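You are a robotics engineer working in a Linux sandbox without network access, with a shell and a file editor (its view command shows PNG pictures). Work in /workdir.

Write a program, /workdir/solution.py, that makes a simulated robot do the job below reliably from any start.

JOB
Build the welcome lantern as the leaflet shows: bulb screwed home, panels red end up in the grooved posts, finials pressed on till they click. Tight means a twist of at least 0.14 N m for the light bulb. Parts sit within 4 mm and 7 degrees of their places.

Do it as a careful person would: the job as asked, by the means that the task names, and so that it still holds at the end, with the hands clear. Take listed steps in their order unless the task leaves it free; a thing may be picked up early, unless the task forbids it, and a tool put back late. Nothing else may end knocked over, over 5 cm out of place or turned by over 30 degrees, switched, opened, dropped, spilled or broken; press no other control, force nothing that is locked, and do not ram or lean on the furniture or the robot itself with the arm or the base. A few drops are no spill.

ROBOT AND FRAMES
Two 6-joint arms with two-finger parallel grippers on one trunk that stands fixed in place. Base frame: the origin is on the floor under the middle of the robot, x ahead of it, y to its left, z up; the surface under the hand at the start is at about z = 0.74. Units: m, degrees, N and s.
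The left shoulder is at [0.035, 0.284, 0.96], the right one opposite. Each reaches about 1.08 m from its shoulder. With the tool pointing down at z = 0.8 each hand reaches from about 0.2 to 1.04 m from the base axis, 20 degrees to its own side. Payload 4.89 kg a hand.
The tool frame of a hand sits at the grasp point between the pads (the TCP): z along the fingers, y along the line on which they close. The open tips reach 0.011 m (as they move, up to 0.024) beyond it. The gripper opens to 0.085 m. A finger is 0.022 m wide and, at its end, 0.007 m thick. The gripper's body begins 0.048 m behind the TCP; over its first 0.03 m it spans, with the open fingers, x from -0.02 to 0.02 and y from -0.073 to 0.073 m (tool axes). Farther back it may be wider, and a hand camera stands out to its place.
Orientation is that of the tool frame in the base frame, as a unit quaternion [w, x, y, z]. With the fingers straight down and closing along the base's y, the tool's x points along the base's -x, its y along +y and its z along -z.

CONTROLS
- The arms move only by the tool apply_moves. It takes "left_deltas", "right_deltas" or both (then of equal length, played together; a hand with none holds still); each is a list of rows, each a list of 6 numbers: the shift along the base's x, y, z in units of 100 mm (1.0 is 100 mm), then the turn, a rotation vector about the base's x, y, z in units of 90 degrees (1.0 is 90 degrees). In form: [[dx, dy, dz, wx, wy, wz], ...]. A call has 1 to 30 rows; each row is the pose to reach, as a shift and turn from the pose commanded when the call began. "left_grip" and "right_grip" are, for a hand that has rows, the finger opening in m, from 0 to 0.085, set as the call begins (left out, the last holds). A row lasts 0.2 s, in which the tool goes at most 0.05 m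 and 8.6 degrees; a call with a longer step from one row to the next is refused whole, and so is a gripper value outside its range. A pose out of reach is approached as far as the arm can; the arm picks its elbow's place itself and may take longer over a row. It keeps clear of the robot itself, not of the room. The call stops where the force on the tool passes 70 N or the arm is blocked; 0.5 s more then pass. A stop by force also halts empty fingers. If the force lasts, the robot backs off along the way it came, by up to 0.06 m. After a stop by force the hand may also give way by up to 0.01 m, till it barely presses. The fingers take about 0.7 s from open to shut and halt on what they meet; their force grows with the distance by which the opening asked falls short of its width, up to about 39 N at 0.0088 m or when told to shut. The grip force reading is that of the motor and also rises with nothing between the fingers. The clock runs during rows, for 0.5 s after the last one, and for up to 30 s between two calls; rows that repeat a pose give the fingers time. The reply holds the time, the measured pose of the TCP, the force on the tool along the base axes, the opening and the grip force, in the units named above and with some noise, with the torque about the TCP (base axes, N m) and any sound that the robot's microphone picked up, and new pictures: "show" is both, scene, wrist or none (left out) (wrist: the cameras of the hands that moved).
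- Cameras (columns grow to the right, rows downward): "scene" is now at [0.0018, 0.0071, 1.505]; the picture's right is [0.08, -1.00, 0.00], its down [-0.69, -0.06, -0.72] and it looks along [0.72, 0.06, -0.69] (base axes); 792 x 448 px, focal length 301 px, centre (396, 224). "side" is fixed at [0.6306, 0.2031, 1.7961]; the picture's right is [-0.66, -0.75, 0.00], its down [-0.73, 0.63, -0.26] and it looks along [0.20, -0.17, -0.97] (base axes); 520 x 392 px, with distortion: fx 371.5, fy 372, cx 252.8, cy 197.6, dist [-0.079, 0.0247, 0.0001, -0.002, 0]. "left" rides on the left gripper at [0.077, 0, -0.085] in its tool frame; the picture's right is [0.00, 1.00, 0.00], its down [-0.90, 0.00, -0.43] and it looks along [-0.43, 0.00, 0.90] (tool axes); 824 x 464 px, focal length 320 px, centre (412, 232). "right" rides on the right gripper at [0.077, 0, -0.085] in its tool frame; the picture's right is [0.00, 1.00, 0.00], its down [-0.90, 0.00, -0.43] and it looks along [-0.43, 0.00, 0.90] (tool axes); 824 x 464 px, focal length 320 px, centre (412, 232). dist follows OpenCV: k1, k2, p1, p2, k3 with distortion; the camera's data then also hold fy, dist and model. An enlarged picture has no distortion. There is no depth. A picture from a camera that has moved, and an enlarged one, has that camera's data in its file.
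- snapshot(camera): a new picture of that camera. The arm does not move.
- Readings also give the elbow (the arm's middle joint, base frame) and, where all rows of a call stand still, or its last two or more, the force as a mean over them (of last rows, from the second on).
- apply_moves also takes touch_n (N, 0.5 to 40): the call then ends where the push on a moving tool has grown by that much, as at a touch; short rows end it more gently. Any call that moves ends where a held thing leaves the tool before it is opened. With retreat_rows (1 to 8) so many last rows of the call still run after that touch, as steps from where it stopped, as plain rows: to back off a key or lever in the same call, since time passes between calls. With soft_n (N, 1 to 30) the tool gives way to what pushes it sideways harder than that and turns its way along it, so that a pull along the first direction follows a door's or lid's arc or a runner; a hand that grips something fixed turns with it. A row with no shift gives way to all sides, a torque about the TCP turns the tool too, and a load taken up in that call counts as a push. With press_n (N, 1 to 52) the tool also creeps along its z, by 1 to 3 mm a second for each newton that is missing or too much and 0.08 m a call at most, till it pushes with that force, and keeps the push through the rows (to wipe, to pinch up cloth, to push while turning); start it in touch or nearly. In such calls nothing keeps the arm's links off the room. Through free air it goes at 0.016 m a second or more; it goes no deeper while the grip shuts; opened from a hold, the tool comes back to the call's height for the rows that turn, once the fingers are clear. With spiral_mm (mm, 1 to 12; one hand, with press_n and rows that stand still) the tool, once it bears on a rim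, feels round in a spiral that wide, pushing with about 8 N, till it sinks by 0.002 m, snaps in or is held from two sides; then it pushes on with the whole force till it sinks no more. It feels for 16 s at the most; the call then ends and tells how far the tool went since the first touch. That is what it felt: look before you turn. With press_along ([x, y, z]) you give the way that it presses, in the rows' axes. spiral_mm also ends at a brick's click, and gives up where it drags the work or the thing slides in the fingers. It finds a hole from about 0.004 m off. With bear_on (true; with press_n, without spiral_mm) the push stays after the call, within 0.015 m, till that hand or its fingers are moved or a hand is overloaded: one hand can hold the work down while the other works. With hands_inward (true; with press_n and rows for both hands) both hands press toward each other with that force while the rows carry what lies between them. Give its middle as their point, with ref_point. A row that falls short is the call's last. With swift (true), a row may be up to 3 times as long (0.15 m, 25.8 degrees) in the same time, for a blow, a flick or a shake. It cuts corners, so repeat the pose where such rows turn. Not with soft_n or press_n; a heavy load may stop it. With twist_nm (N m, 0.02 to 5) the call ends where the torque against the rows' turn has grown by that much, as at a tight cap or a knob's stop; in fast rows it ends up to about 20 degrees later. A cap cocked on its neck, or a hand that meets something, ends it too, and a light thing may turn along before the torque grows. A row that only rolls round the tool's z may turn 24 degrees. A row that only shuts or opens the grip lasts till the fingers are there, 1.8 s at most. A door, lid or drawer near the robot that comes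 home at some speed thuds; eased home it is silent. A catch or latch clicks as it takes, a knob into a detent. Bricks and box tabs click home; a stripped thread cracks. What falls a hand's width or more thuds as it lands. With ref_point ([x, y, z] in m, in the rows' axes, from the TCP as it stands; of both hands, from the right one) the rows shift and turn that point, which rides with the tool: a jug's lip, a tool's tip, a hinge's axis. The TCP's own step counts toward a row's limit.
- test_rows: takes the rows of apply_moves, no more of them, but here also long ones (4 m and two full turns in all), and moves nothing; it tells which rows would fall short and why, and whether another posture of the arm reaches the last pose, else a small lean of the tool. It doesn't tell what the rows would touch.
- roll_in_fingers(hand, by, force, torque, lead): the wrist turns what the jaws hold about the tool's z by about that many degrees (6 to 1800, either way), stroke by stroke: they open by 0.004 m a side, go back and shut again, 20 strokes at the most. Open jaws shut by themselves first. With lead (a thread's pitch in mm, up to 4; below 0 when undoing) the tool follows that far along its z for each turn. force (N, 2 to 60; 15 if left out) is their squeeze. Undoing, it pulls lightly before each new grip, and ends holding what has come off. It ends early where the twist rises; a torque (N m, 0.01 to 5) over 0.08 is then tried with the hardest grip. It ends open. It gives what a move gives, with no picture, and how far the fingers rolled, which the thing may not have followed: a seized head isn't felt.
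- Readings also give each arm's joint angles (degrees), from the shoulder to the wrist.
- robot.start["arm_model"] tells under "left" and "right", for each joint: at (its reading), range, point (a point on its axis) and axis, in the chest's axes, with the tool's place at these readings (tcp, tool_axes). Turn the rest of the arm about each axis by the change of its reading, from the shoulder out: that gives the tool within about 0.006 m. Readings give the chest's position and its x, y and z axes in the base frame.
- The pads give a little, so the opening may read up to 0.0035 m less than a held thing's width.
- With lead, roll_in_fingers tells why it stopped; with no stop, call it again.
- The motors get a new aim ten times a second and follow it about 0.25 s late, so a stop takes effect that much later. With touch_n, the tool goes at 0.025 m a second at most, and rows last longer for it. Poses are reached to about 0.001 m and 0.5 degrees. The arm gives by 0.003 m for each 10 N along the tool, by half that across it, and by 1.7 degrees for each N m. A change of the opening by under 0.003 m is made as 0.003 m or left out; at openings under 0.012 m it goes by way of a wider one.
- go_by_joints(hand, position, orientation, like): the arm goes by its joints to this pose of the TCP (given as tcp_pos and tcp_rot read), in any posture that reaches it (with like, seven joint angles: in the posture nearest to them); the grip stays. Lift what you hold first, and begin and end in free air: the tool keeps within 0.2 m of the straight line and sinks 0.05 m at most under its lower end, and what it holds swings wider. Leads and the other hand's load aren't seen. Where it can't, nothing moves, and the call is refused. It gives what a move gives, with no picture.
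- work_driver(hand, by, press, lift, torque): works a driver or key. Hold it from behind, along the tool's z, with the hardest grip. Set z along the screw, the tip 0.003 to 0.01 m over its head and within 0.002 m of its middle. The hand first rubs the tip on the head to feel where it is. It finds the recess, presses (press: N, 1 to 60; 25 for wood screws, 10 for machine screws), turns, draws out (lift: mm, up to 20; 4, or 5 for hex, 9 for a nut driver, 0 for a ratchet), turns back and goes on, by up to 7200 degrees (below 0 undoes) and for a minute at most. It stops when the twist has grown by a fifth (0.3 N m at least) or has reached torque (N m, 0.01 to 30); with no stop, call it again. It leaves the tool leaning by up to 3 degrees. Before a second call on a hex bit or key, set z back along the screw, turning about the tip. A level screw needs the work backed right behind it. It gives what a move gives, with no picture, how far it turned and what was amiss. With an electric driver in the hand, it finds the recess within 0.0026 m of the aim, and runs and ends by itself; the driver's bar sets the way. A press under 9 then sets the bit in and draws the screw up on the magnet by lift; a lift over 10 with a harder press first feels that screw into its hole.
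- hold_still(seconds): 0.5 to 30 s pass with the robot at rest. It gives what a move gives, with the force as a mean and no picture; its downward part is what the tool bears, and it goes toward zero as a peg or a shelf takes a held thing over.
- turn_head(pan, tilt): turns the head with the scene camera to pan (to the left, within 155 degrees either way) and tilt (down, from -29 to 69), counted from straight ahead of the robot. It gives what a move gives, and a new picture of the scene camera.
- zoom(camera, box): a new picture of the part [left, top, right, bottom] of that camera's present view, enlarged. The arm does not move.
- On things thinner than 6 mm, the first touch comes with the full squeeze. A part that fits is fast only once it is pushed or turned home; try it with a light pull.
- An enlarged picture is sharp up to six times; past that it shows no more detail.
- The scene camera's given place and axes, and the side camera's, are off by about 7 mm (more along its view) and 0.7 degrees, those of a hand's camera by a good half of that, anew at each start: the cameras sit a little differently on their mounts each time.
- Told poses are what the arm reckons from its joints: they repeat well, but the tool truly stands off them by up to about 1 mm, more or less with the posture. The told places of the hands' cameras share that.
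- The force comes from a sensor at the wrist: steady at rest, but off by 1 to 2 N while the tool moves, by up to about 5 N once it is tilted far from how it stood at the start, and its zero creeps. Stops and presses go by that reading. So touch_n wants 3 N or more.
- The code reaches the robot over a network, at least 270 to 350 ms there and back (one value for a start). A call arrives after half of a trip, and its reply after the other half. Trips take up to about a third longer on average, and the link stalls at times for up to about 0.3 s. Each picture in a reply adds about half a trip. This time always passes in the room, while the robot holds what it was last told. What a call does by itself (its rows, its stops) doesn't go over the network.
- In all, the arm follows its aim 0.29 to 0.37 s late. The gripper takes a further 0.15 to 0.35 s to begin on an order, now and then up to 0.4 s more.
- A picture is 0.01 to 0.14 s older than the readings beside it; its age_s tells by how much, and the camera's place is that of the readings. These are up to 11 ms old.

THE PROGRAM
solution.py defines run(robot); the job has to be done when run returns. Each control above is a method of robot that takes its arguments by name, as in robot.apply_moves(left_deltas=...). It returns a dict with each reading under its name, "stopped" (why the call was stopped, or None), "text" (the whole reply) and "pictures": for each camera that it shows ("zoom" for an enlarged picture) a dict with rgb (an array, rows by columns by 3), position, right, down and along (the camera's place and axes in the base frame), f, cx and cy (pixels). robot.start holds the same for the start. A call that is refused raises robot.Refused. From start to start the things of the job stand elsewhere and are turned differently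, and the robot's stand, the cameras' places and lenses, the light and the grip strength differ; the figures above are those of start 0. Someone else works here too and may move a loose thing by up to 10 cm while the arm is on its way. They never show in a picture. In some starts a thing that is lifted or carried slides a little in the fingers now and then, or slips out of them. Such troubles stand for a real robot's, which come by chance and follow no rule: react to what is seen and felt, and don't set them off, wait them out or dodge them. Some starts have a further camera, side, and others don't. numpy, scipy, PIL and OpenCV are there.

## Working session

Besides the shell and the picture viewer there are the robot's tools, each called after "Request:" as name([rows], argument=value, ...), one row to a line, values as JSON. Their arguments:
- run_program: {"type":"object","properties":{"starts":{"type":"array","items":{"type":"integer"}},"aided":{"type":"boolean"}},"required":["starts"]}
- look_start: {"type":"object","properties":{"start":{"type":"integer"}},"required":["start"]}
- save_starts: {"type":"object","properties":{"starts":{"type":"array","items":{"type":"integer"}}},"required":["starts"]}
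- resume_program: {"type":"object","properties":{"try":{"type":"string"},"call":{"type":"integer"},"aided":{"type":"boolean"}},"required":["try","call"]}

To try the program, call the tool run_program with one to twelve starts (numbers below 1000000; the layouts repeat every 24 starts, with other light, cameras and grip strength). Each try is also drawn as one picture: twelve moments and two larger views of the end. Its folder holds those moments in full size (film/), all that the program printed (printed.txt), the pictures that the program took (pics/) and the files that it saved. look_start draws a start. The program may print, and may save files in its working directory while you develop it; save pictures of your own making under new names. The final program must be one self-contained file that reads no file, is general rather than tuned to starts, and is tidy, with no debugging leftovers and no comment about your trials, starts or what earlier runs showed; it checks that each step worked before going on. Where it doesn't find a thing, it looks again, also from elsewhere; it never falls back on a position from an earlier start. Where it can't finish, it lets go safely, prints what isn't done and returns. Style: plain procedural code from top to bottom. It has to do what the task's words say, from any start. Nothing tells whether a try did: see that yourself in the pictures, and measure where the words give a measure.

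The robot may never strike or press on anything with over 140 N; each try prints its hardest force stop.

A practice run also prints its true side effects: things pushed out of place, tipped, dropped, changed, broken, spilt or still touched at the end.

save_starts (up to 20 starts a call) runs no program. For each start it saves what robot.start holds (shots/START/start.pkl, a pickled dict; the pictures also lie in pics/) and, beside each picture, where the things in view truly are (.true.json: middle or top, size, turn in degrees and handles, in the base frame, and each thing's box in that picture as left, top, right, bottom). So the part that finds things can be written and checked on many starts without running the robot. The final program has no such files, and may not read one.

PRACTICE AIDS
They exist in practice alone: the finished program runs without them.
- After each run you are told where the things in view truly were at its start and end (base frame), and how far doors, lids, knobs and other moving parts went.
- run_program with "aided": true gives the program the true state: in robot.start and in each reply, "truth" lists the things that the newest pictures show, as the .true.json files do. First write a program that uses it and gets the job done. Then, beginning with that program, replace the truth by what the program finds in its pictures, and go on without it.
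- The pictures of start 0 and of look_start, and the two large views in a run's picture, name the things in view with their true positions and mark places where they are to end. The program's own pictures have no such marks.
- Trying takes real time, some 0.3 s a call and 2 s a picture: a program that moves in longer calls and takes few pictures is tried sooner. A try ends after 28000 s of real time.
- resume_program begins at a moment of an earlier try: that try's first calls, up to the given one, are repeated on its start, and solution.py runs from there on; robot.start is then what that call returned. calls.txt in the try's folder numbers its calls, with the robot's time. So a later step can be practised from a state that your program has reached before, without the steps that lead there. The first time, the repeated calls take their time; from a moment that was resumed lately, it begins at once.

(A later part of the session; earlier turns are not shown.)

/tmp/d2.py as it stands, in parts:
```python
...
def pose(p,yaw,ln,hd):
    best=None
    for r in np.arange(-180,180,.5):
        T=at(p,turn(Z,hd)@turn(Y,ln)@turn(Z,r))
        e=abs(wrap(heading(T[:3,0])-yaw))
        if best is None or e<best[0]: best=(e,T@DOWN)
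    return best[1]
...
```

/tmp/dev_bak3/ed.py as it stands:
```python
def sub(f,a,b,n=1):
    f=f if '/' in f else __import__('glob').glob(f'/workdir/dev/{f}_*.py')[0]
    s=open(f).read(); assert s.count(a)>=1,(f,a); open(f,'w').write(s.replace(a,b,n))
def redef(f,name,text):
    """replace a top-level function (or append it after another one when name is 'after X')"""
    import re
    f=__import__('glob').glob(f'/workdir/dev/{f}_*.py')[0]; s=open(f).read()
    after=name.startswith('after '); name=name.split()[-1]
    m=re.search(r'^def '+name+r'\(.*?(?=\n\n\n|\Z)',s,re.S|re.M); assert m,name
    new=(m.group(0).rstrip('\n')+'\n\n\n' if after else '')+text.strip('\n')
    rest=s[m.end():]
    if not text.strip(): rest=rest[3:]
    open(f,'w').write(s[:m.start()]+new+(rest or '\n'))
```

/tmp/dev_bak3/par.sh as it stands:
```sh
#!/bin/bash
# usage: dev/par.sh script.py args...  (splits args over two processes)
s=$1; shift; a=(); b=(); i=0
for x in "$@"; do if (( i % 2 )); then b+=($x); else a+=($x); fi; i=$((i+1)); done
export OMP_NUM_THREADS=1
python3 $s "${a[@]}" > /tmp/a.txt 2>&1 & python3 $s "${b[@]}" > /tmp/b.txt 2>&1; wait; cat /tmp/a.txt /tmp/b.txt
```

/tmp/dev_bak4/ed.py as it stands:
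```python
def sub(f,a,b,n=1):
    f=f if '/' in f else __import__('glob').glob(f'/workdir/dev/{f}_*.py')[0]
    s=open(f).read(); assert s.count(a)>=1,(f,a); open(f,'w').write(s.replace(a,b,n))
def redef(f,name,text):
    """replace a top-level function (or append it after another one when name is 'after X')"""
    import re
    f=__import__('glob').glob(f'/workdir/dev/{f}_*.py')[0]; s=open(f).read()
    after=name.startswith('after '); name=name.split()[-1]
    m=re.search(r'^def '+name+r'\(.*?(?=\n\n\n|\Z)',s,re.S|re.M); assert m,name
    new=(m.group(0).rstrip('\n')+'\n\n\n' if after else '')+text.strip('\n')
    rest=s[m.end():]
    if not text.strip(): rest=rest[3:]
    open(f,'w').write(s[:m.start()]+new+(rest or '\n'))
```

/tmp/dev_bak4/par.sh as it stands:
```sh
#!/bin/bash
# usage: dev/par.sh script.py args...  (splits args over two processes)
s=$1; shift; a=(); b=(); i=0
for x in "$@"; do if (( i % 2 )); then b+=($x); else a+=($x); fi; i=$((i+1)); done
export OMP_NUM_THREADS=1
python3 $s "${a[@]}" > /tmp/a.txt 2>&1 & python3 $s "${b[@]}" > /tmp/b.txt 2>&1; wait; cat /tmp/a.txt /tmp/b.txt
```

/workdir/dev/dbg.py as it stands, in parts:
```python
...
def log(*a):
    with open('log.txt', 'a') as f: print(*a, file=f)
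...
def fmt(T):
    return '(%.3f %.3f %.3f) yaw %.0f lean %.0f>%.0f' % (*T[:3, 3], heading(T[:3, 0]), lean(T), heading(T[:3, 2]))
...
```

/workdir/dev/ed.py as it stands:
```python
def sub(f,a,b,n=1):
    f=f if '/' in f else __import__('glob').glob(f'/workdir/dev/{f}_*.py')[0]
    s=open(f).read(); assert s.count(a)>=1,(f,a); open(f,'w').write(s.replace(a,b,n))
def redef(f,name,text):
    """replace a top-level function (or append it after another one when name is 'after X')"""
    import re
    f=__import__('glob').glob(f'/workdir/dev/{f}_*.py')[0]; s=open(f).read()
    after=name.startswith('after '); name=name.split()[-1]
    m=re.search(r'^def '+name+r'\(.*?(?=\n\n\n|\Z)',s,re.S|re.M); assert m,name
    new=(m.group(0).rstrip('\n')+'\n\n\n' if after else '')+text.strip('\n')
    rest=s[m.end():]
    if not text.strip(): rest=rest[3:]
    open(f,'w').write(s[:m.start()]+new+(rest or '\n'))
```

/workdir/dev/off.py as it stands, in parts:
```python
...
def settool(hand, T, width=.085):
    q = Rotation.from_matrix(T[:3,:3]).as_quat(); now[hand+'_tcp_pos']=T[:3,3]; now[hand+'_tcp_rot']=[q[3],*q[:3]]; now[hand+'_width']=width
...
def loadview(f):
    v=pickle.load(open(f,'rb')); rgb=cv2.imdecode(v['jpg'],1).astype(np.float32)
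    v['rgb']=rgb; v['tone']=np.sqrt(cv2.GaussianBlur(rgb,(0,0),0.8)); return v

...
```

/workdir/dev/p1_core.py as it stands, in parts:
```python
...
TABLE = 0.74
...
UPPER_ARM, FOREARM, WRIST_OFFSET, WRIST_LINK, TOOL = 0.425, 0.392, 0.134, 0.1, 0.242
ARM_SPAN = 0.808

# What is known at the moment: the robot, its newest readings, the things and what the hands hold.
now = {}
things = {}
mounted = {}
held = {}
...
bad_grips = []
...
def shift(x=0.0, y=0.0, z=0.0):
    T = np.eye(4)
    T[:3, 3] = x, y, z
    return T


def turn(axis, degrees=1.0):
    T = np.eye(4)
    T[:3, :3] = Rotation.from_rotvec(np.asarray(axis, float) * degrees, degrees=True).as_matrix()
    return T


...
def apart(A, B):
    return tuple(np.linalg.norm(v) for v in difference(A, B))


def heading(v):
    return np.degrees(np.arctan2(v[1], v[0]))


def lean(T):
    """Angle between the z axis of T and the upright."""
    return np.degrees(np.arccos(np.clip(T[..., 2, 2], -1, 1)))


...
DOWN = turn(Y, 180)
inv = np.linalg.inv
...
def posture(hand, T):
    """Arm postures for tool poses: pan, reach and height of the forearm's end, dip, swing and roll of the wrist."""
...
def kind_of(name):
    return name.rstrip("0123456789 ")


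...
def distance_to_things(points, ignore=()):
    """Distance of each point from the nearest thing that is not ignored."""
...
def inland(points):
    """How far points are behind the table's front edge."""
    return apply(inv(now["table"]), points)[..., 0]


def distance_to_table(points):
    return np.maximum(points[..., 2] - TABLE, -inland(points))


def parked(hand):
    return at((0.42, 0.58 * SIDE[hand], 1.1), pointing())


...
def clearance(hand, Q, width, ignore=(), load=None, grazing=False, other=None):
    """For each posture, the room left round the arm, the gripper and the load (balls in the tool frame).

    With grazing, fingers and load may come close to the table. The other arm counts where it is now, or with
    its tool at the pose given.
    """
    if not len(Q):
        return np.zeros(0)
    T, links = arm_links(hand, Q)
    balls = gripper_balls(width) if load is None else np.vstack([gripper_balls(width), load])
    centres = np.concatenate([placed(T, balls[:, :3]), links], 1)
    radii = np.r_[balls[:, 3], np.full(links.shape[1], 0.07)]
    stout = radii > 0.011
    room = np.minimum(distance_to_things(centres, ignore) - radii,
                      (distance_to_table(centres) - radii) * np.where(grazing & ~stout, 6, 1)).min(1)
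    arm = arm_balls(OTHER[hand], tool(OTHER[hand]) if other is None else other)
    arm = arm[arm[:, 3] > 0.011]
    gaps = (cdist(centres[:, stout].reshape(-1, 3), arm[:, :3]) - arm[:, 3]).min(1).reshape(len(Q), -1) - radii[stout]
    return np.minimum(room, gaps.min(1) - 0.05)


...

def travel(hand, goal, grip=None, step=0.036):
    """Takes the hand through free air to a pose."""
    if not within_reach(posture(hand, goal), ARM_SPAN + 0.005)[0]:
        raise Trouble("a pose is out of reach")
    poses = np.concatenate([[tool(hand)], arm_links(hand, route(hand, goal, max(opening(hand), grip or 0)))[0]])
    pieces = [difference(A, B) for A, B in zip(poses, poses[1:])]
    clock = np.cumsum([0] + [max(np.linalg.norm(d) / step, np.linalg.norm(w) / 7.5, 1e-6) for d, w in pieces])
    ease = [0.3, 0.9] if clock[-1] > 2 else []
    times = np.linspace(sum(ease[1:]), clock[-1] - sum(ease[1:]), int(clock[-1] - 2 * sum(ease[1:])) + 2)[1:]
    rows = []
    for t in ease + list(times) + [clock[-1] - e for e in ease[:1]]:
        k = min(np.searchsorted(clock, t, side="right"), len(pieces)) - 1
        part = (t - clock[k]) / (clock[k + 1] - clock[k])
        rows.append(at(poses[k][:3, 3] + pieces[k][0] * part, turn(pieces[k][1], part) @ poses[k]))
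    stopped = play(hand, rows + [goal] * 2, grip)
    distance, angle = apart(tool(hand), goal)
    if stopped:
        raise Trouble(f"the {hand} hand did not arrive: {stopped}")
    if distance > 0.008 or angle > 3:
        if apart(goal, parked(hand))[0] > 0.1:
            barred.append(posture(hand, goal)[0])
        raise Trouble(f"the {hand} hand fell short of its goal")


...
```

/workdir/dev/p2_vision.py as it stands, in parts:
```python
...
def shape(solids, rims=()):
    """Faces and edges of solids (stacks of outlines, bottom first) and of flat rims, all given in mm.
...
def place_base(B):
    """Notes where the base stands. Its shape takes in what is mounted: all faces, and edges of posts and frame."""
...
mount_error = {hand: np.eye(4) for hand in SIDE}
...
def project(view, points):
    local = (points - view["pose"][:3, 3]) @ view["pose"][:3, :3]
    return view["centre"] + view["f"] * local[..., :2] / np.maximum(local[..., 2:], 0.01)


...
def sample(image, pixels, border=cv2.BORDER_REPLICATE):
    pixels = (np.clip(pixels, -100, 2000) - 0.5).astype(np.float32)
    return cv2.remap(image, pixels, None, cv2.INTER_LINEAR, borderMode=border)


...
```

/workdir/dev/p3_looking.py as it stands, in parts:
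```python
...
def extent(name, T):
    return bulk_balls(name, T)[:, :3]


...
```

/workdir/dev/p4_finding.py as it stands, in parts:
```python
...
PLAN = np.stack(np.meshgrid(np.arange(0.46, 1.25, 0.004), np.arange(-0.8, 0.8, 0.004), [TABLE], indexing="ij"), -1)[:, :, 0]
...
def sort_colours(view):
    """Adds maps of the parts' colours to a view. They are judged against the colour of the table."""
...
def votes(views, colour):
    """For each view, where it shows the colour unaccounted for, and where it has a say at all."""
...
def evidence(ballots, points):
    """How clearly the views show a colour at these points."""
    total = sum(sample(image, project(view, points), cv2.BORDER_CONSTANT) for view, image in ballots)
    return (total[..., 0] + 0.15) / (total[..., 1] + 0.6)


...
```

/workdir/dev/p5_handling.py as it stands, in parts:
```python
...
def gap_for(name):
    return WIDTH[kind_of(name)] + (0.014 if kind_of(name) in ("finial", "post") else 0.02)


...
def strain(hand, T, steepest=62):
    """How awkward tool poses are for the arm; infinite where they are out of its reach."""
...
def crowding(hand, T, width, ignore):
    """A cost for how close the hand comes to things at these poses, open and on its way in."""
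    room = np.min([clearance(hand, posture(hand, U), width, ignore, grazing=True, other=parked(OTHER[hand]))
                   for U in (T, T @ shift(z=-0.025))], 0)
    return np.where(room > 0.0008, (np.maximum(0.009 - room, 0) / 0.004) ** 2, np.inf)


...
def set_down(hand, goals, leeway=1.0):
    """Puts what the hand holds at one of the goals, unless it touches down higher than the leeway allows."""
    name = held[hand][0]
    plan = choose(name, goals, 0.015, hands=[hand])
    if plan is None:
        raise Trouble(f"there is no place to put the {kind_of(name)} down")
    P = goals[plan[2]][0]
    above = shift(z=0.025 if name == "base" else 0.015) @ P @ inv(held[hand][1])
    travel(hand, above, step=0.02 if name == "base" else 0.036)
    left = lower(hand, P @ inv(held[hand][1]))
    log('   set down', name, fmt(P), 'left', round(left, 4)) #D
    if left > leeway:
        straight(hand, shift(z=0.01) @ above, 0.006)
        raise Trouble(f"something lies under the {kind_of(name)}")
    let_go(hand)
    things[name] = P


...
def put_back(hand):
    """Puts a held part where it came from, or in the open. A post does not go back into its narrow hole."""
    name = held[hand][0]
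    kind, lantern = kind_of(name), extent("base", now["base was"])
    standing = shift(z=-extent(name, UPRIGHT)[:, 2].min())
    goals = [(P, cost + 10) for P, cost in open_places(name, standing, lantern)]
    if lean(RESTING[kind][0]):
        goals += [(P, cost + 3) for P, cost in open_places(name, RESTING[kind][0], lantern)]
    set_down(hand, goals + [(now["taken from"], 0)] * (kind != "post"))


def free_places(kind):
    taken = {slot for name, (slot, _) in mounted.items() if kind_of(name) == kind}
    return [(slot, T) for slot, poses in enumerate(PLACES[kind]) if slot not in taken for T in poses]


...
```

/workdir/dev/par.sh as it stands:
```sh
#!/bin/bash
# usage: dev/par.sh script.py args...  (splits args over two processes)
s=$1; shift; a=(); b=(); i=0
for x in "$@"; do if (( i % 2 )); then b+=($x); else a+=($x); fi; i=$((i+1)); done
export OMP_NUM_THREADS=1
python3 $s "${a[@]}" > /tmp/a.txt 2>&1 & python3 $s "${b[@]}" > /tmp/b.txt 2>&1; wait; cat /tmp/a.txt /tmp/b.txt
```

```bash
cd /workdir && cat > dev/t28.py <<'E'
exec(open('/workdir/dev/off.py').read())
def first_survey(run):
    vs=[loadview(f) for f in sorted(glob.glob(f'/workdir/runs/{run}/v*survey.pkl'))[:6]]
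    for f in sorted(glob.glob(f'/workdir/runs/{run}/v*.pkl'))[6:40]:
        v=pickle.load(open(f,'rb')); mount_error[v['hand']]=inv(v['told'])@v['pose']
    return [sort_colours(dict(v, pose=v["told"] @ mount_error[v["hand"]])) for v in vs]
if __name__=='__main__':
    vs=first_survey(sys.argv[1])
    G=np.stack(np.meshgrid(np.arange(0.66,0.46,-0.002),np.arange(0.6,-0.6,-0.002),[TABLE],indexing='ij'),-1)[:,:,0]
    ims=[sample(v['rgb'],project(v,G),cv2.BORDER_CONSTANT)[...,::-1] for v in vs]
    e=evidence(votes(vs,'table'),G)
    ims+=[np.dstack([e*255]*3),np.dstack([(e>0.4)*255]*3)]
    cv2.imwrite('/tmp/m.png',np.vstack([np.hstack(ims[i:i+2]) for i in range(0,8,2)]))
E
python3 dev/t28.py 037_start45; grep -n "def sample" -A12 dev/p2_vision.py;  grep -n "def project" -A10 dev/p2_vision.py
```

```text
139:def sample(image, pixels, border=cv2.BORDER_REPLICATE):
140-    pixels = (np.clip(pixels, -100, 2000) - 0.5).astype(np.float32)
141-    return cv2.remap(image, pixels, None, cv2.INTER_LINEAR, borderMode=border)
142-
143-
144-def behind_robot(view, points):
145-    eye = view["pose"][:3, 3]
146-    centres = view["robot"][:, :3] - eye
147-    along = unit(points - eye) @ centres.T
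148-    near = (centres ** 2).sum(1) - along ** 2 < (view["robot"][:, 3] + 0.0008) ** 2
149-    return (near & (along > 0) & (along < np.linalg.norm(points - eye, axis=1)[:, None])).any(1)
150-
151-
112:def project(view, points):
113-    local = (points - view["pose"][:3, 3]) @ view["pose"][:3, :3]
114-    return view["centre"] + view["f"] * local[..., :2] / np.maximum(local[..., 2:], 0.01)
115-
116-
117-def onto_level(view, pixels, z):
118-    """Where the rays through these pixels meet the level z."""
119-    pixels = np.asarray(pixels, float)
120-    rays = np.concatenate([(pixels - view["centre"]) / view["f"], np.ones(pixels.shape[:-1] + (1,))], -1)
121-    rays = rays @ view["pose"][:3, :3].T
122-    return view["pose"][:3, 3] + rays * (z - view["pose"][2, 3]) / np.minimum(rays[..., 2:], -0.05)[ WARN:0@0.771] global loadsave.cpp:1063 imwrite_ Unsupported depth image for selected encoder is fallbacked to CV_8U.
```

View /tmp/m.png

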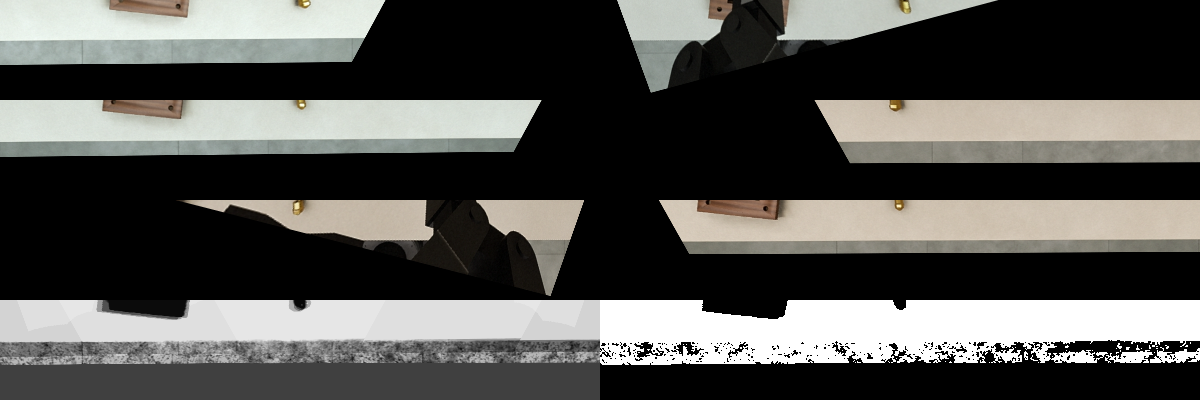

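```bash
cd /workdir && cp -r dev /tmp/dev_bak5 && python3 - <<'E'
exec(open('dev/ed.py').read())
redef('p4','find_table','''
def find_table(views):
    """Finds the table's front edge as a straight step in brightness, and the table's top behind it by its colour."""
    strip, steps = PLAN[:65, 75:325], 0
    for view in views:
        pixels = project(view, strip)
        tone, seen = np.log(sample(view["tone"], pixels).sum(2)), sample(view["free"], pixels, cv2.BORDER_CONSTANT) > 0.99
        steps = steps + np.minimum(abs(tone[2:] - tone[:-2]), 0.12) * (seen[2:] & seen[:-2])
    front = strip[1 + cv2.GaussianBlur(steps, (0, 0), 12, sigmaY=1).argmax(0), np.arange(strip.shape[1])]
    x, slope = least_squares(lambda v: v[0] + v[1] * front[:, 1] - front[:, 0], [np.median(front[:, 0]), 0],
                             loss="cauchy", f_scale=0.004).x
    now["table"] = shift(x, 0, TABLE) @ turn(Z, -np.degrees(np.arctan(slope)))
    top = ((evidence(votes(views, "table"), PLAN) > 0.4) & (inland(PLAN) > 0)).astype(np.uint8)
    labels, stats = cv2.connectedComponentsWithStats(cv2.morphologyEx(top, cv2.MORPH_OPEN, np.ones((3, 3))))[1:3]
    hull = cv2.convexHull(np.argwhere(labels == 1 + stats[1:, cv2.CC_STAT_AREA].argmax())[:, ::-1].astype(np.int32))
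    now["table top"] = cv2.fillConvexPoly(np.zeros(top.shape, np.float32), hull, 1)
''')
E
cat > dev/t29.py <<'E'
__name__='x'
exec(open('/workdir/dev/t28.py').read())
def old(views):
    top = (evidence(votes(views, "table"), PLAN) > 0.4).astype(np.uint8)
    labels, stats = cv2.connectedComponentsWithStats(cv2.morphologyEx(top, cv2.MORPH_OPEN, np.ones((3, 3))))[1:3]
    top = labels == 1 + stats[1:, cv2.CC_STAT_AREA].argmax()
    front = PLAN[top.argmax(0), np.arange(top.shape[1])][75:325]
    x, slope = least_squares(lambda v: v[0] + v[1] * front[:, 1] - front[:, 0], [np.median(front[:, 0]), 0], loss="cauchy", f_scale=0.004).x
    return x-.002, -np.degrees(slope)
for run in sys.argv[1:]:
    vs=first_survey(run)
    if len(vs)<6: continue
    find_table(vs); s=int(run.split('start')[1])
    print('%02d %s new %.3f %.1f old %.3f %.1f'%(s%24,run,now['table'][0,3],heading(now['table'][:3,0]),*old(vs)),flush=True)
E
dev/par.sh dev/t29.py $(ls runs | grep -E '^0(24|25|31|33|36|37)') | sort | awk '{k=$1; a[k]=a[k] " | " $4 " " $5 " (" $7 ")"} END {for (k in a) print k a[k]}' | sort
```

```text
00 | 0.580 0.0 (0.578) | 0.580 0.0 (0.578) | 0.580 0.0 (0.578) | 0.580 0.0 (0.578)
01 | 0.580 0.0 (0.577) | 0.580 0.0 (0.578) | 0.580 0.0 (0.578) | 0.580 -0.1 (0.578)
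02 | 0.580 0.0 (0.578) | 0.580 -0.0 (0.578) | 0.580 0.0 (0.578) | 0.580 -0.0 (0.578)
03 | 0.580 0.0 (0.578) | 0.580 -0.0 (0.578) | 0.580 0.0 (0.578) | 0.579 0.2 (0.578)
04 | 0.580 -0.0 (0.578) | 0.580 -0.0 (0.578) | 0.579 -0.2 (0.575) | 0.581 -0.2 (0.578)
05 | 0.580 0.0 (0.577) | 0.578 -0.3 (0.576) | 0.582 0.3 (0.550) | 0.580 -0.0 (0.578)
06 | 0.580 -0.0 (0.578) | 0.580 -0.0 (0.577) | 0.580 -0.0 (0.578) | 0.580 -0.0 (0.578)
07 | 0.580 0.0 (0.578) | 0.580 0.1 (0.577) | 0.580 -0.0 (0.577) | 0.580 0.0 (0.578)
08 | 0.580 0.0 (0.576) | 0.580 0.0 (0.576) | 0.580 0.0 (0.578) | 0.580 0.0 (0.578)
09 | 0.580 0.0 (0.578) | 0.580 -0.0 (0.555) | 0.580 -0.0 (0.578) | 0.580 -0.0 (0.577)
10 | 0.581 0.2 (0.578) | 0.580 0.0 (0.578) | 0.580 0.0 (0.578) | 0.580 0.0 (0.578)
11 | 0.580 -0.0 (0.578) | 0.580 -0.0 (0.574) | 0.581 0.2 (0.579) | 0.580 -0.0 (0.578)
12 | 0.580 0.0 (0.545) | 0.580 -0.1 (0.577)
13 | 0.580 0.0 (0.553) | 0.580 0.0 (0.578)
14 | 0.580 -0.0 (0.576) | 0.580 -0.1 (0.577)
15 | 0.580 0.0 (0.577) | 0.580 -0.0 (0.578)
16 | 0.580 0.0 (0.578) | 0.580 0.0 (0.578)
17 | 0.580 -0.0 (0.577) | 0.580 0.0 (0.578)
18 | 0.580 -0.0 (0.578) | 0.580 -0.0 (0.578)
19 | 0.580 -0.0 (0.578) | 0.580 -0.0 (0.578)
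20 | 0.580 0.0 (0.578) | 0.580 -0.0 (0.578)
21 | 0.580 0.0 (0.569) | 0.580 0.0 (0.554)
22 | 0.580 0.0 (0.578) | 0.580 0.0 (0.578)
23 | 0.580 0.0 (0.578) | 0.580 0.0 (0.575)
```

```bash
cd /workdir; grep -v "cand \|still there\|found finial\|in-hand\|seated\|grooves" runs/037_start37/log.txt | awk '/DROPPED panel/{f=1} f' | head -75 | cut -c1-200
```

```text
DROPPED panel 2 at (0.725 0.085 1.062) yaw -8 lean 0>-77
TROUBLE panel 2 the panel was dropped for practice
STATE 347 966.4
===== search 966.4
  found panel 2 (0.655 0.004 0.815) yaw -39 lean 90>-130 score 1.59 err [ 0  0 -1] yaw 140 tilt 90
===== panel 2 1010.7
 93 t1030 examine panel 2 left (0.655 0.004 0.815) yaw -40 lean 90>-130 share 0.85 err [ 0  0 -1] yaw 140 tilt 90
 94 t1037 examine panel 2 left (0.655 0.004 0.815) yaw -40 lean 90>-130 share 0.78 err [ 0  0 -1] yaw 140 tilt 90
 95 t1042 examine panel 2 left (0.655 0.004 0.815) yaw -39 lean 90>-130 share 0.86 err [ 0  0 -1] yaw 140 tilt 90
 96 t1046 examine panel 2 left (0.654 0.004 0.815) yaw -39 lean 90>-130 share 0.78 err [ 0  0 -1] yaw 140 tilt 90
 97 t1057 examine panel 2 left (0.655 0.004 0.815) yaw -39 lean 90>-130 share 0.91 err [ 0  0 -1] yaw 140 tilt 90
   grip panel 2 left (0.698 0.086 0.861) yaw 47 lean 25>122 [0.0005 0.0818]
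   closed on panel 2 0.0045 31.2 [ 0.3 -0.3  0.6] off [ 0.0001 -0.0003 -0.0003]
TROUBLE panel 2 no free way for the left hand
   set down panel 2 (0.655 0.004 0.815) yaw -39 lean 90>-130 left -0.0005
STATE 387 1092.0
===== search 1092.0
===== panel 2 1135.8
104 t1147 examine panel 2 left (0.655 0.005 0.815) yaw -40 lean 90>-130 share 0.81 err [ 0  0 -1] yaw 140 tilt 90
105 t1154 examine panel 2 left (0.655 0.004 0.816) yaw -40 lean 90>-130 share 0.81 err [0 0 0] yaw 140 tilt 90
106 t1159 examine panel 2 left (0.655 0.005 0.816) yaw -40 lean 90>-130 share 0.86 err [0 1 0] yaw 140 tilt 90
107 t1163 examine panel 2 left (0.655 0.004 0.816) yaw -40 lean 90>-130 share 0.81 err [0 0 0] yaw 140 tilt 90
108 t1173 examine panel 2 left (0.655 0.005 0.816) yaw -40 lean 90>-130 share 0.92 err [0 1 0] yaw 140 tilt 90
   grip panel 2 left (0.698 0.087 0.862) yaw 47 lean 25>122 [0.0003 0.012 ]
   closed on panel 2 0.0045 31.2 [ 0.7 -0.8  0.6] off [0.0003 0.     0.    ]
   set down panel 2 (0.592 -0.214 0.742) yaw 0 lean 90>-90 left 0.0003
===== panel 2 1207.6
(0.462 -0.110 0.768) yaw 80 lean 90>170 (0.421 -0.580 1.100) yaw -0 lean 0>-63       > ["left hand out of reach, approached as far as the arm can: row 3 (row 3: the arm would meet the robot's body; sh
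TROUBLE panel 2 apply_moves was refused: row 1 steps farther than a row can; nothing moved
(0.462 -0.110 0.768) yaw 81 lean 90>171 (0.421 -0.580 1.100) yaw -0 lean 0>-63       > ["left hand out of reach, approached as far as the arm can: row 1 (row 1: the arm would meet the robot's body; sh
(0.441 -0.078 0.859) yaw 80 lean 90>170 (0.421 -0.580 1.100) yaw -0 lean 0>-63       > ["left hand out of reach, approached as far as the arm can: row 5 (row 5: the arm would meet the robot's body; sh
(0.441 -0.079 0.858) yaw 81 lean 90>171 (0.421 -0.580 1.100) yaw -0 lean 0>-63       > ["left hand out of reach, approached as far as the arm can: row 1 (row 1: the arm would meet the robot's body; sh
STATE 431 1217.0
===== search 1217.0
(0.441 -0.079 0.859) yaw 81 lean 90>171 (0.421 -0.580 1.100) yaw -0 lean 0>-63       > ["left hand out of reach, approached as far as the arm can: row 1 (row 1: the arm would meet the robot's body; sh
TROUBLE search the left hand fell short of its goal
STATE 435 1227.6
===== search 1227.6
TROUBLE search a pose is out of reach
STATE 437 1229.6
===== search 1229.6
TROUBLE search a pose is out of reach
STATE 439 1231.6
===== search 1231.6
TROUBLE search a pose is out of reach
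STATE 441 1233.5
===== search 1233.5
TROUBLE search a pose is out of reach
STATE 443 1235.5
===== search 1235.5
TROUBLE search a pose is out of reach
STATE 445 1237.5
===== search 1237.5
TROUBLE search a pose is out of reach
STATE 447 1239.6
===== search 1239.6
TROUBLE search a pose is out of reach
STATE 449 1241.6
===== search 1241.6
TROUBLE search a pose is out of reach
STATE 451 1243.5
===== search 1243.5
TROUBLE search a pose is out of reach
STATE 453 1245.5
===== search 1245.5
TROUBLE search a pose is out of reach
STATE 455 1247.5
===== search 1247.5
TROUBLE search a pose is out of reach
STATE 457 1249.5
===== search 1249.5
TROUBLE search a pose is out of reach
STATE 459 1251.5
===== search 1251.5
TROUBLE search a pose is out of reach
```

```bash
cd /workdir && tail -n1 runs/037_start{37,41}/printed.txt; grep -v "cand \|still there\|found finial\|seated\|grooves" runs/037_start41/log.txt | grep -B22 -A3 -m2 "cannot be brought" | cut -c1-200; echo; grep -v "cand \|still there\|found finial\|seated\|grooves" runs/037_start44/log.txt | grep -B8 -A3 "out of reach" | cut -c1-200
```

```text
==> runs/037_start37/printed.txt <==
The lantern is built.

==> runs/037_start41/printed.txt <==
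The lantern is built.
===== finial 3 1730.7
171 t1736 examine finial 3 right (0.893 -0.463 0.748) yaw -114 lean 84>-114 share 0.85 err [1 1 1] yaw 135 tilt 81
172 t1741 examine finial 3 right (0.893 -0.463 0.747) yaw -159 lean 81>-114 share 0.81 err [1 1 0] yaw 135 tilt 81
173 t1748 examine finial 3 right (0.892 -0.464 0.747) yaw -159 lean 81>-114 share 0.87 err [0 1 0] yaw 135 tilt 81
   grip finial 3 right (0.881 -0.488 0.767) yaw -114 lean 52>-114 [0.0009 0.2929]
   closed on finial 3 0.0185 39.5 [ 0.7 -0.8  1.8] off [ 0.0002 -0.0005 -0.0003]
    pin [ 0.3 -0.4 -0. ] 0.9
177 t1775 held finial 3 left (0.771 -0.050 0.929) yaw 5 lean 2>-44 share 0.83 err [1 0 0] yaw -140 tilt 2
    in-hand [-0.6  0.4  0.1] [-0.9  1.   1.7] base [0.7 1.6] cam [0.6 1.3 1.1] share 0.80
   lowered finial 3 left 0.0023 [2.3 0.8 2.4] side [-0.1  0.2  2.3]
===== finial 3 fast 1793.8
      > apply_moves 1812.8 None ['heard: snap']
   pressed finial 3 first touch 0.001 push 28 now -0.0008 True
===== finial 4 1815.2
180 t1819 examine finial 4 right (0.801 -0.323 0.748) yaw 22 lean 84>22 share 0.71 err [0 0 1] yaw -88 tilt 81
181 t1824 examine finial 4 right (0.802 -0.323 0.747) yaw 21 lean 80>22 share 0.79 err [0 0 0] yaw -88 tilt 81
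182 t1830 examine finial 4 right (0.803 -0.323 0.746) yaw 78 lean 80>23 share 0.92 err [ 0  0 -1] yaw -88 tilt 81
   grip finial 4 right (0.822 -0.315 0.770) yaw 23 lean 23>23 [5.000e-04 7.055e-01]
   closed on finial 4 0.0187 40.0 [ 0.1 -0.3  0. ] off [-0.0005 -0.0001 -0.0003]
    pin [-0.5  0.4 -0.1] 0.9
186 t1857 held finial 4 left (0.756 0.061 0.930) yaw -9 lean 5>-18 share 0.70 err [-1  0 -1] yaw 179 tilt 1
    in-hand [ 1.7 -0.5 -2.9] [ 0.3  5.  -0.6] base [-3.5  0.2] cam [-2.3  0.8  1.1] share 0.76
TROUBLE finial 4 the finial cannot be brought to its place
   set down finial 4 (0.803 -0.323 0.746) yaw 78 lean 80>23 left 0.0042
STATE 717 1888.2
===== search 1888.2
===== finial 4 1931.6
193 t1940 examine finial 4 right (0.803 -0.325 0.748) yaw 27 lean 84>27 share 0.73 err [ 0 -1  1] yaw -83 tilt 81
194 t1945 examine finial 4 right (0.803 -0.326 0.748) yaw 29 lean 84>29 share 0.77 err [-1 -1  1] yaw -83 tilt 81
195 t1950 examine finial 4 right (0.803 -0.325 0.747) yaw 92 lean 82>27 share 0.86 err [ 0  0 -1] yaw -83 tilt 81
   grip finial 4 right (0.822 -0.315 0.770) yaw 27 lean 23>27 [9.0000e-04 1.2569e+00]
   closed on finial 4 0.0187 39.7 [0.6 0.  0.4] off [-0.0006 -0.      0.0002]
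    pin [-0.5  0.4  0.1] 0.87
199 t1974 held finial 4 left (0.758 0.062 0.930) yaw -11 lean 6>-22 share 0.78 err [ 0 -1  0] yaw 177 tilt 2
    in-hand [ 0.  -0.4 -1.6] [1.7 6.6 0.6] base [-1.9 -0.9] cam [-1.   0.7  1.4] share 0.69
TROUBLE finial 4 the finial cannot be brought to its place
   set down finial 4 (0.803 -0.325 0.747) yaw 92 lean 82>27 left 0.0015
STATE 756 2005.4
===== search 2005.4

   closed on post 4 0.02 37.3 [-1.3 -0.7  0.5] off [-0.0001  0.0003 -0.001 ]
   set down post 4 (0.636 0.509 0.750) yaw -37 lean 90>172 left -0.0002
===== post 4 1110.6
 96 t1113 examine post 4 left (0.763 0.491 0.750) yaw -37 lean 90>-8 share 0.81 err [-1  1  0] yaw 82 tilt 90
 97 t1118 examine post 4 left (0.635 0.509 0.750) yaw -37 lean 90>172 share 0.64 err [-3  1  0] yaw 82 tilt 90
 98 t1124 examine post 4 left (0.763 0.490 0.750) yaw 82 lean 90>-8 share 0.85 err [-1  1  0] yaw 82 tilt 90
   grip post 4 left (0.658 0.506 0.770) yaw 172 lean 30>172 [1.67000e-02 3.75004e+01]
TROUBLE post 4 the post has moved
(0.573 0.518 0.798) yaw 171 lean 68>172 (0.420 -0.579 1.099) yaw -0 lean 0>27       > ["left hand out of reach, approached as far as the arm can: row 6 (row 6: the arm would meet the robot's body; sho
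STATE 399 1136.9
===== search 1136.9
===== post 4 1179.5
--
DROPPED panel 3 at (0.916 -0.180 0.914) yaw -173 lean 2>-91
TROUBLE panel 3 the panel was dropped for practice
STATE 556 1507.5
===== search 1507.5
  found panel 3 (1.075 -0.222 0.757) yaw -116 lean 97>-29 score 1.65 err [-1  0  0] yaw 63 tilt 97
===== panel 3 1550.5
150 t1568 examine panel 3 right (1.075 -0.223 0.757) yaw -116 lean 97>-29 share 0.87 err [0 0 0] yaw 63 tilt 97
151 t1573 examine panel 3 right (1.076 -0.222 0.757) yaw -116 lean 97>-29 share 0.81 err [0 0 0] yaw 63 tilt 97
TROUBLE panel 3 the panel is out of reach
STATE 577 1581.7
===== search 1581.7
===== panel 3 1624.4
158 t1636 examine panel 3 right (1.075 -0.223 0.757) yaw -116 lean 97>-29 share 0.87 err [0 0 0] yaw 63 tilt 97
159 t1640 examine panel 3 right (1.076 -0.222 0.757) yaw -116 lean 97>-29 share 0.81 err [0 0 0] yaw 63 tilt 97
TROUBLE panel 3 the panel is out of reach
STATE 598 1649.6
===== search 1649.6
===== panel 3 1692.9
166 t1705 examine panel 3 right (1.075 -0.222 0.757) yaw -116 lean 97>-29 share 0.88 err [0 0 0] yaw 63 tilt 97
167 t1709 examine panel 3 right (1.076 -0.222 0.757) yaw -116 lean 97>-29 share 0.81 err [0 0 0] yaw 63 tilt 97
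TROUBLE panel 3 the panel is out of reach
STATE 619 1718.2
===== search 1718.2
===== panel 4 1761.9
```

```bash
cd /workdir && cat > /tmp/sl.py <<'E'
import re,glob,numpy as np
rows=[]
for f in sorted(glob.glob('/workdir/runs/0[23]*/log.txt')):
    L=open(f).read().split('\n'); known={}
    for i,l in enumerate(L):
        m=re.match(r'\s*(?:\d+ t\s*\d+ examine|found) (\w+(?: \d)?) (?:left |right )?\(([-\d. ]+)\)',l)
        if m: known[m[1]]=np.array(m[2].split(),float)
        m=re.match(r'(SLIP|DROPPED) (\w+(?: \d)?) at \(([-\d. ]+)\)',l)
        if m:
            kind=m[2].split()[0]; p=np.array(m[3].split(),float); others=[v for k,v in known.items() if k!=m[2] and k.startswith(kind)]
            end=None
            for l2 in L[i+1:i+150]:
                if l2.startswith('=====') and 'search' not in l2: break
                m2=re.match(r'\s*found ('+kind+r'(?: \d)?) \(([-\d. ]+)\)',l2)
                if m2:
                    q=np.array(m2[2].split(),float)
                    if all(np.linalg.norm(q-o)>.02 for o in others): end=q; break
            rows.append((kind,m[1],f.split('/')[-2],p,end))
for kind,how,run,p,end in sorted(rows,key=lambda r:(r[0],r[3][2])):
    if kind in('finial','bulb','ring'): print(kind,how[0],run[:3],run[9:],p,'h %.0f'%((p[2]-.75)*1000),None if end is None else (((end-p)[:2]*1000).round().astype(int).tolist(), round(end[2],2)))
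import collections; print(collections.Counter((r[0]) for r in rows if r[1]=='SLIP'))
E
python3 /tmp/sl.py
```

```text
bulb D 024 82 [0.975 0.037 0.787] h 37 ([-44, -15], np.float64(0.75))
bulb D 024 79 [0.669 0.069 0.788] h 38 ([-3, 27], np.float64(0.76))
bulb D 024 72 [0.694 0.41  0.791] h 41 ([-45, -4], np.float64(0.74))
bulb D 037 38 [0.696 0.166 0.794] h 44 ([-12, 21], np.float64(0.73))
bulb D 037 39 [0.895 0.249 0.796] h 46 ([-39, -22], np.float64(0.76))
bulb D 037 44 [0.694 0.166 0.797] h 47 ([45, -2], np.float64(0.76))
bulb D 024 73 [0.781 0.391 0.865] h 115 ([-60, 99], np.float64(0.76))
bulb D 024 77 [0.77  0.015 0.867] h 117 ([51, 29], np.float64(0.77))
bulb D 024 76 [0.833 0.011 0.913] h 163 ([137, 3], np.float64(0.76))
finial S 025 106 [ 0.722 -0.52   0.762] h 12 ([-35, 235], np.float64(0.75))
finial S 036 15 [ 1.024 -0.124  0.763] h 13 ([-3, 23], np.float64(0.75))
finial D 037 47 [ 0.842 -0.186  0.77 ] h 20 ([3, -42], np.float64(0.75))
finial S 025 100 [ 0.762 -0.268  0.777] h 27 ([24, -44], np.float64(0.75))
finial D 037 47 [ 0.723 -0.262  0.781] h 31 ([-79, 16], np.float64(0.75))
finial D 037 47 [ 0.763 -0.292  0.782] h 32 ([42, -53], np.float64(0.75))
finial D 037 42 [ 0.739 -0.373  0.785] h 35 ([12, 157], np.float64(0.74))
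finial S 036 20 [ 0.719 -0.044  0.792] h 42 ([104, 415], np.float64(0.75))
finial D 037 36 [0.734 0.415 0.792] h 42 ([-100, -7], np.float64(0.75))
finial D 037 39 [0.958 0.03  0.794] h 44 ([-3, -74], np.float64(0.75))
finial D 024 81 [ 0.688 -0.134  0.795] h 45 ([60, -266], np.float64(0.75))
finial D 037 40 [ 0.644 -0.013  0.795] h 45 None
finial S 036 15 [ 0.965 -0.072  0.808] h 58 ([53, -57], np.float64(0.75))
finial D 037 44 [0.757 0.11  0.809] h 59 ([-152, -30], np.float64(0.75))
finial D 024 83 [0.628 0.049 0.81 ] h 60 ([79, 113], np.float64(0.75))
finial S 031 122 [ 0.906 -0.159  0.811] h 61 ([-13, 111], np.float64(0.75))
finial S 037 39 [ 0.958 -0.195  0.811] h 61 ([-47, 0], np.float64(0.75))
finial S 031 123 [ 0.72  -0.439  0.813] h 63 ([-69, 71], np.float64(0.75))
finial S 031 123 [ 0.74  -0.13   0.888] h 138 None
finial S 031 126 [ 0.875 -0.004  0.899] h 149 ([-114, 119], np.float64(0.75))
finial S 031 124 [ 0.726 -0.2    0.919] h 169 ([-105, -227], np.float64(0.75))
finial S 037 36 [ 0.667 -0.277  0.92 ] h 170 ([-5, 329], np.float64(0.91))
finial S 025 102 [0.83  0.138 0.925] h 175 ([42, -310], np.float64(0.75))
finial S 031 126 [ 0.726 -0.077  0.932] h 182 ([-124, -182], np.float64(0.75))
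finial S 037 47 [ 0.859 -0.027  0.932] h 182 ([143, 69], np.float64(0.75))
finial D 037 41 [ 0.831 -0.106  0.934] h 184 ([64, -357], np.float64(0.75))
finial S 036 12 [ 0.667 -0.065  0.937] h 187 ([14, -31], np.float64(0.74))
finial D 037 46 [0.651 0.051 0.941] h 191 ([-1, -1], np.float64(0.91))
finial S 025 103 [0.829 0.035 0.948] h 198 ([222, -188], np.float64(0.75))
finial S 031 126 [ 0.749 -0.125  0.948] h 198 ([168, -25], np.float64(0.75))
finial D 037 36 [0.659 0.051 0.949] h 199 None
ring D 024 83 [ 0.891 -0.005  0.766] h 16 ([4, -6], np.float64(0.74))
ring D 037 40 [ 0.71  -0.289  0.805] h 55 ([-15, -4], np.float64(0.74))
ring S 033 149 [0.728 0.282 0.813] h 63 ([7, 58], np.float64(0.77))
ring D 024 76 [ 0.7   -0.211  0.816] h 66 ([19, 6], np.float64(0.74))
ring D 024 78 [ 0.749 -0.129  0.833] h 83 ([-6, 11], np.float64(0.74))
Counter({'finial': 18, 'post': 9, 'panel': 8, 'frame': 2, 'base': 1, 'ring': 1})
```

```bash
cd /workdir && python3 - <<'E'
exec(open('dev/ed.py').read())
sub('p1','''    room = np.minimum(distance_to_things(centres, ignore) - radii,
                      (distance_to_table(centres) - radii) * np.where(grazing & ~stout, 6, 1)).min(1)
''','''    room = np.min([distance_to_things(centres, ignore) - radii,
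                   np.hypot(centres[..., 0], centres[..., 1]) - TRUNK - radii,
                   (distance_to_table(centres) - radii) * np.where(grazing & ~stout, 6, 1)], (0, 2))
''')
sub('p1','''ARM_SPAN = 0.808
''','''ARM_SPAN = 0.808
# The radius round the robot's middle that the arms keep out of.
TRUNK = 0.185
''')
sub('p1','''def travel(hand, goal, grip=None, step=0.036):
    """Takes the hand through free air to a pose."""
''','''def travel(hand, goal, grip=None):
    """Takes the hand through free air to a pose; more slowly with a load that is heavy, or would roll far if it fell."""
    step = 0.02 if hand in held and kind_of(held[hand][0]) in ("base", "bulb", "finial") else 0.036
''')
sub('p1','''        if apart(goal, parked(hand))[0] > 0.1:
''','''        if distance < 0.06 and apart(goal, parked(hand))[0] > 0.1:
''')
sub('p5','''travel(hand, above, step=0.02 if name == "base" else 0.036)''','travel(hand, above)')
sub('p5','''    kind, lantern = kind_of(name), extent("base", now["base was"])
''','''    kind, lantern = kind_of(name), extent("base", now["base was"])
    bad_grips.append(now["taken from"] @ inv(held[hand][1]))
''')
E
cat > /tmp/t.py <<'E'
exec(open('/workdir/dev/off.py').read())
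v=pickle.load(open(glob.glob('/workdir/runs/037_start41/v186*')[0],'rb')); s=pickle.load(open('/workdir/runs/037_start41/state_717.pkl','rb'))
things.update(v['around']); mounted.update(s['mounted']); now.update(s['now']); T=things.pop('finial 4'); place_base(things['base'])
w=pickle.load(open(glob.glob('/workdir/runs/037_start41/v183*')[0],'rb')); F=w['tool']; print(w['hand'],fmt(F@DOWN))
settool('right',F,.0187); held['right']=('finial 4',inv(F)@T)
for sl in (0,.0035):
  ends=np.array([shift(z=sl)@things['base']@P@inv(held['right'][1]) for _,P in free_places('finial')])
  print(lean(ends@DOWN)[0], strain('right',ends).round(1), crowding('right',ends,gap_for('finial'),['finial 4']).round(1), clearance('right',posture('right',ends),gap_for('finial')).round(4))
E
python3 /tmp/t.py; grep -rn "did not arrive\|fell short" runs/0[23]*/log.txt | cut -c1-150
```

```text
right (0.741 0.068 0.955) yaw -23 lean 58>157
62.803755353302144 [inf inf inf inf inf inf inf inf inf inf inf inf inf inf inf inf inf inf
 inf inf inf inf inf inf] [2.4 2.4 2.4 2.4 2.5 2.5 2.5 2.5 2.5 2.5 2.5 2.5 inf inf inf inf inf inf
 inf inf inf 2.4 2.5 2.5] [ 0.0027  0.0028  0.0028  0.0028  0.0027  0.0027  0.0027  0.0027  0.0027
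  0.0027  0.0027  0.0027 -0.0119 -0.0164 -0.0219 -0.03   -0.03   -0.03
 -0.0205 -0.0164 -0.0072  0.0028  0.0027  0.0027]
62.803755353302144 [inf inf inf inf inf inf inf inf inf inf inf inf inf inf inf inf inf inf
 inf inf inf inf inf inf] [0.5 0.5 0.5 0.5 0.5 0.5 0.5 0.5 0.5 0.5 0.5 0.5 inf inf inf inf inf inf
 inf inf inf 0.5 0.5 0.5] [ 0.0062  0.0063  0.0063  0.0062  0.0062  0.0062  0.0062  0.0062  0.0062
  0.0062  0.0062  0.0062 -0.0119 -0.0164 -0.0219 -0.0285 -0.0285 -0.0285
 -0.0205 -0.0164 -0.0072  0.0062  0.0062  0.0062]
runs/025_start104/log.txt:227:TROUBLE finial 1 the right hand did not arrive: None
runs/025_start104/log.txt:233:TROUBLE finial 1 the right hand did not arrive: None
runs/025_start104/log.txt:239:TROUBLE finial 1 the right hand did not arrive: None
runs/025_start104/log.txt:245:TROUBLE finial 1 the right hand did not arrive: None
runs/031_start128/log.txt:99:TROUBLE ring the right hand did not arrive: stopped in row 4 (right hand): the force on the tool passed its limit at 80 N
runs/037_start37/log.txt:233:TROUBLE search the left hand fell short of its goal
```

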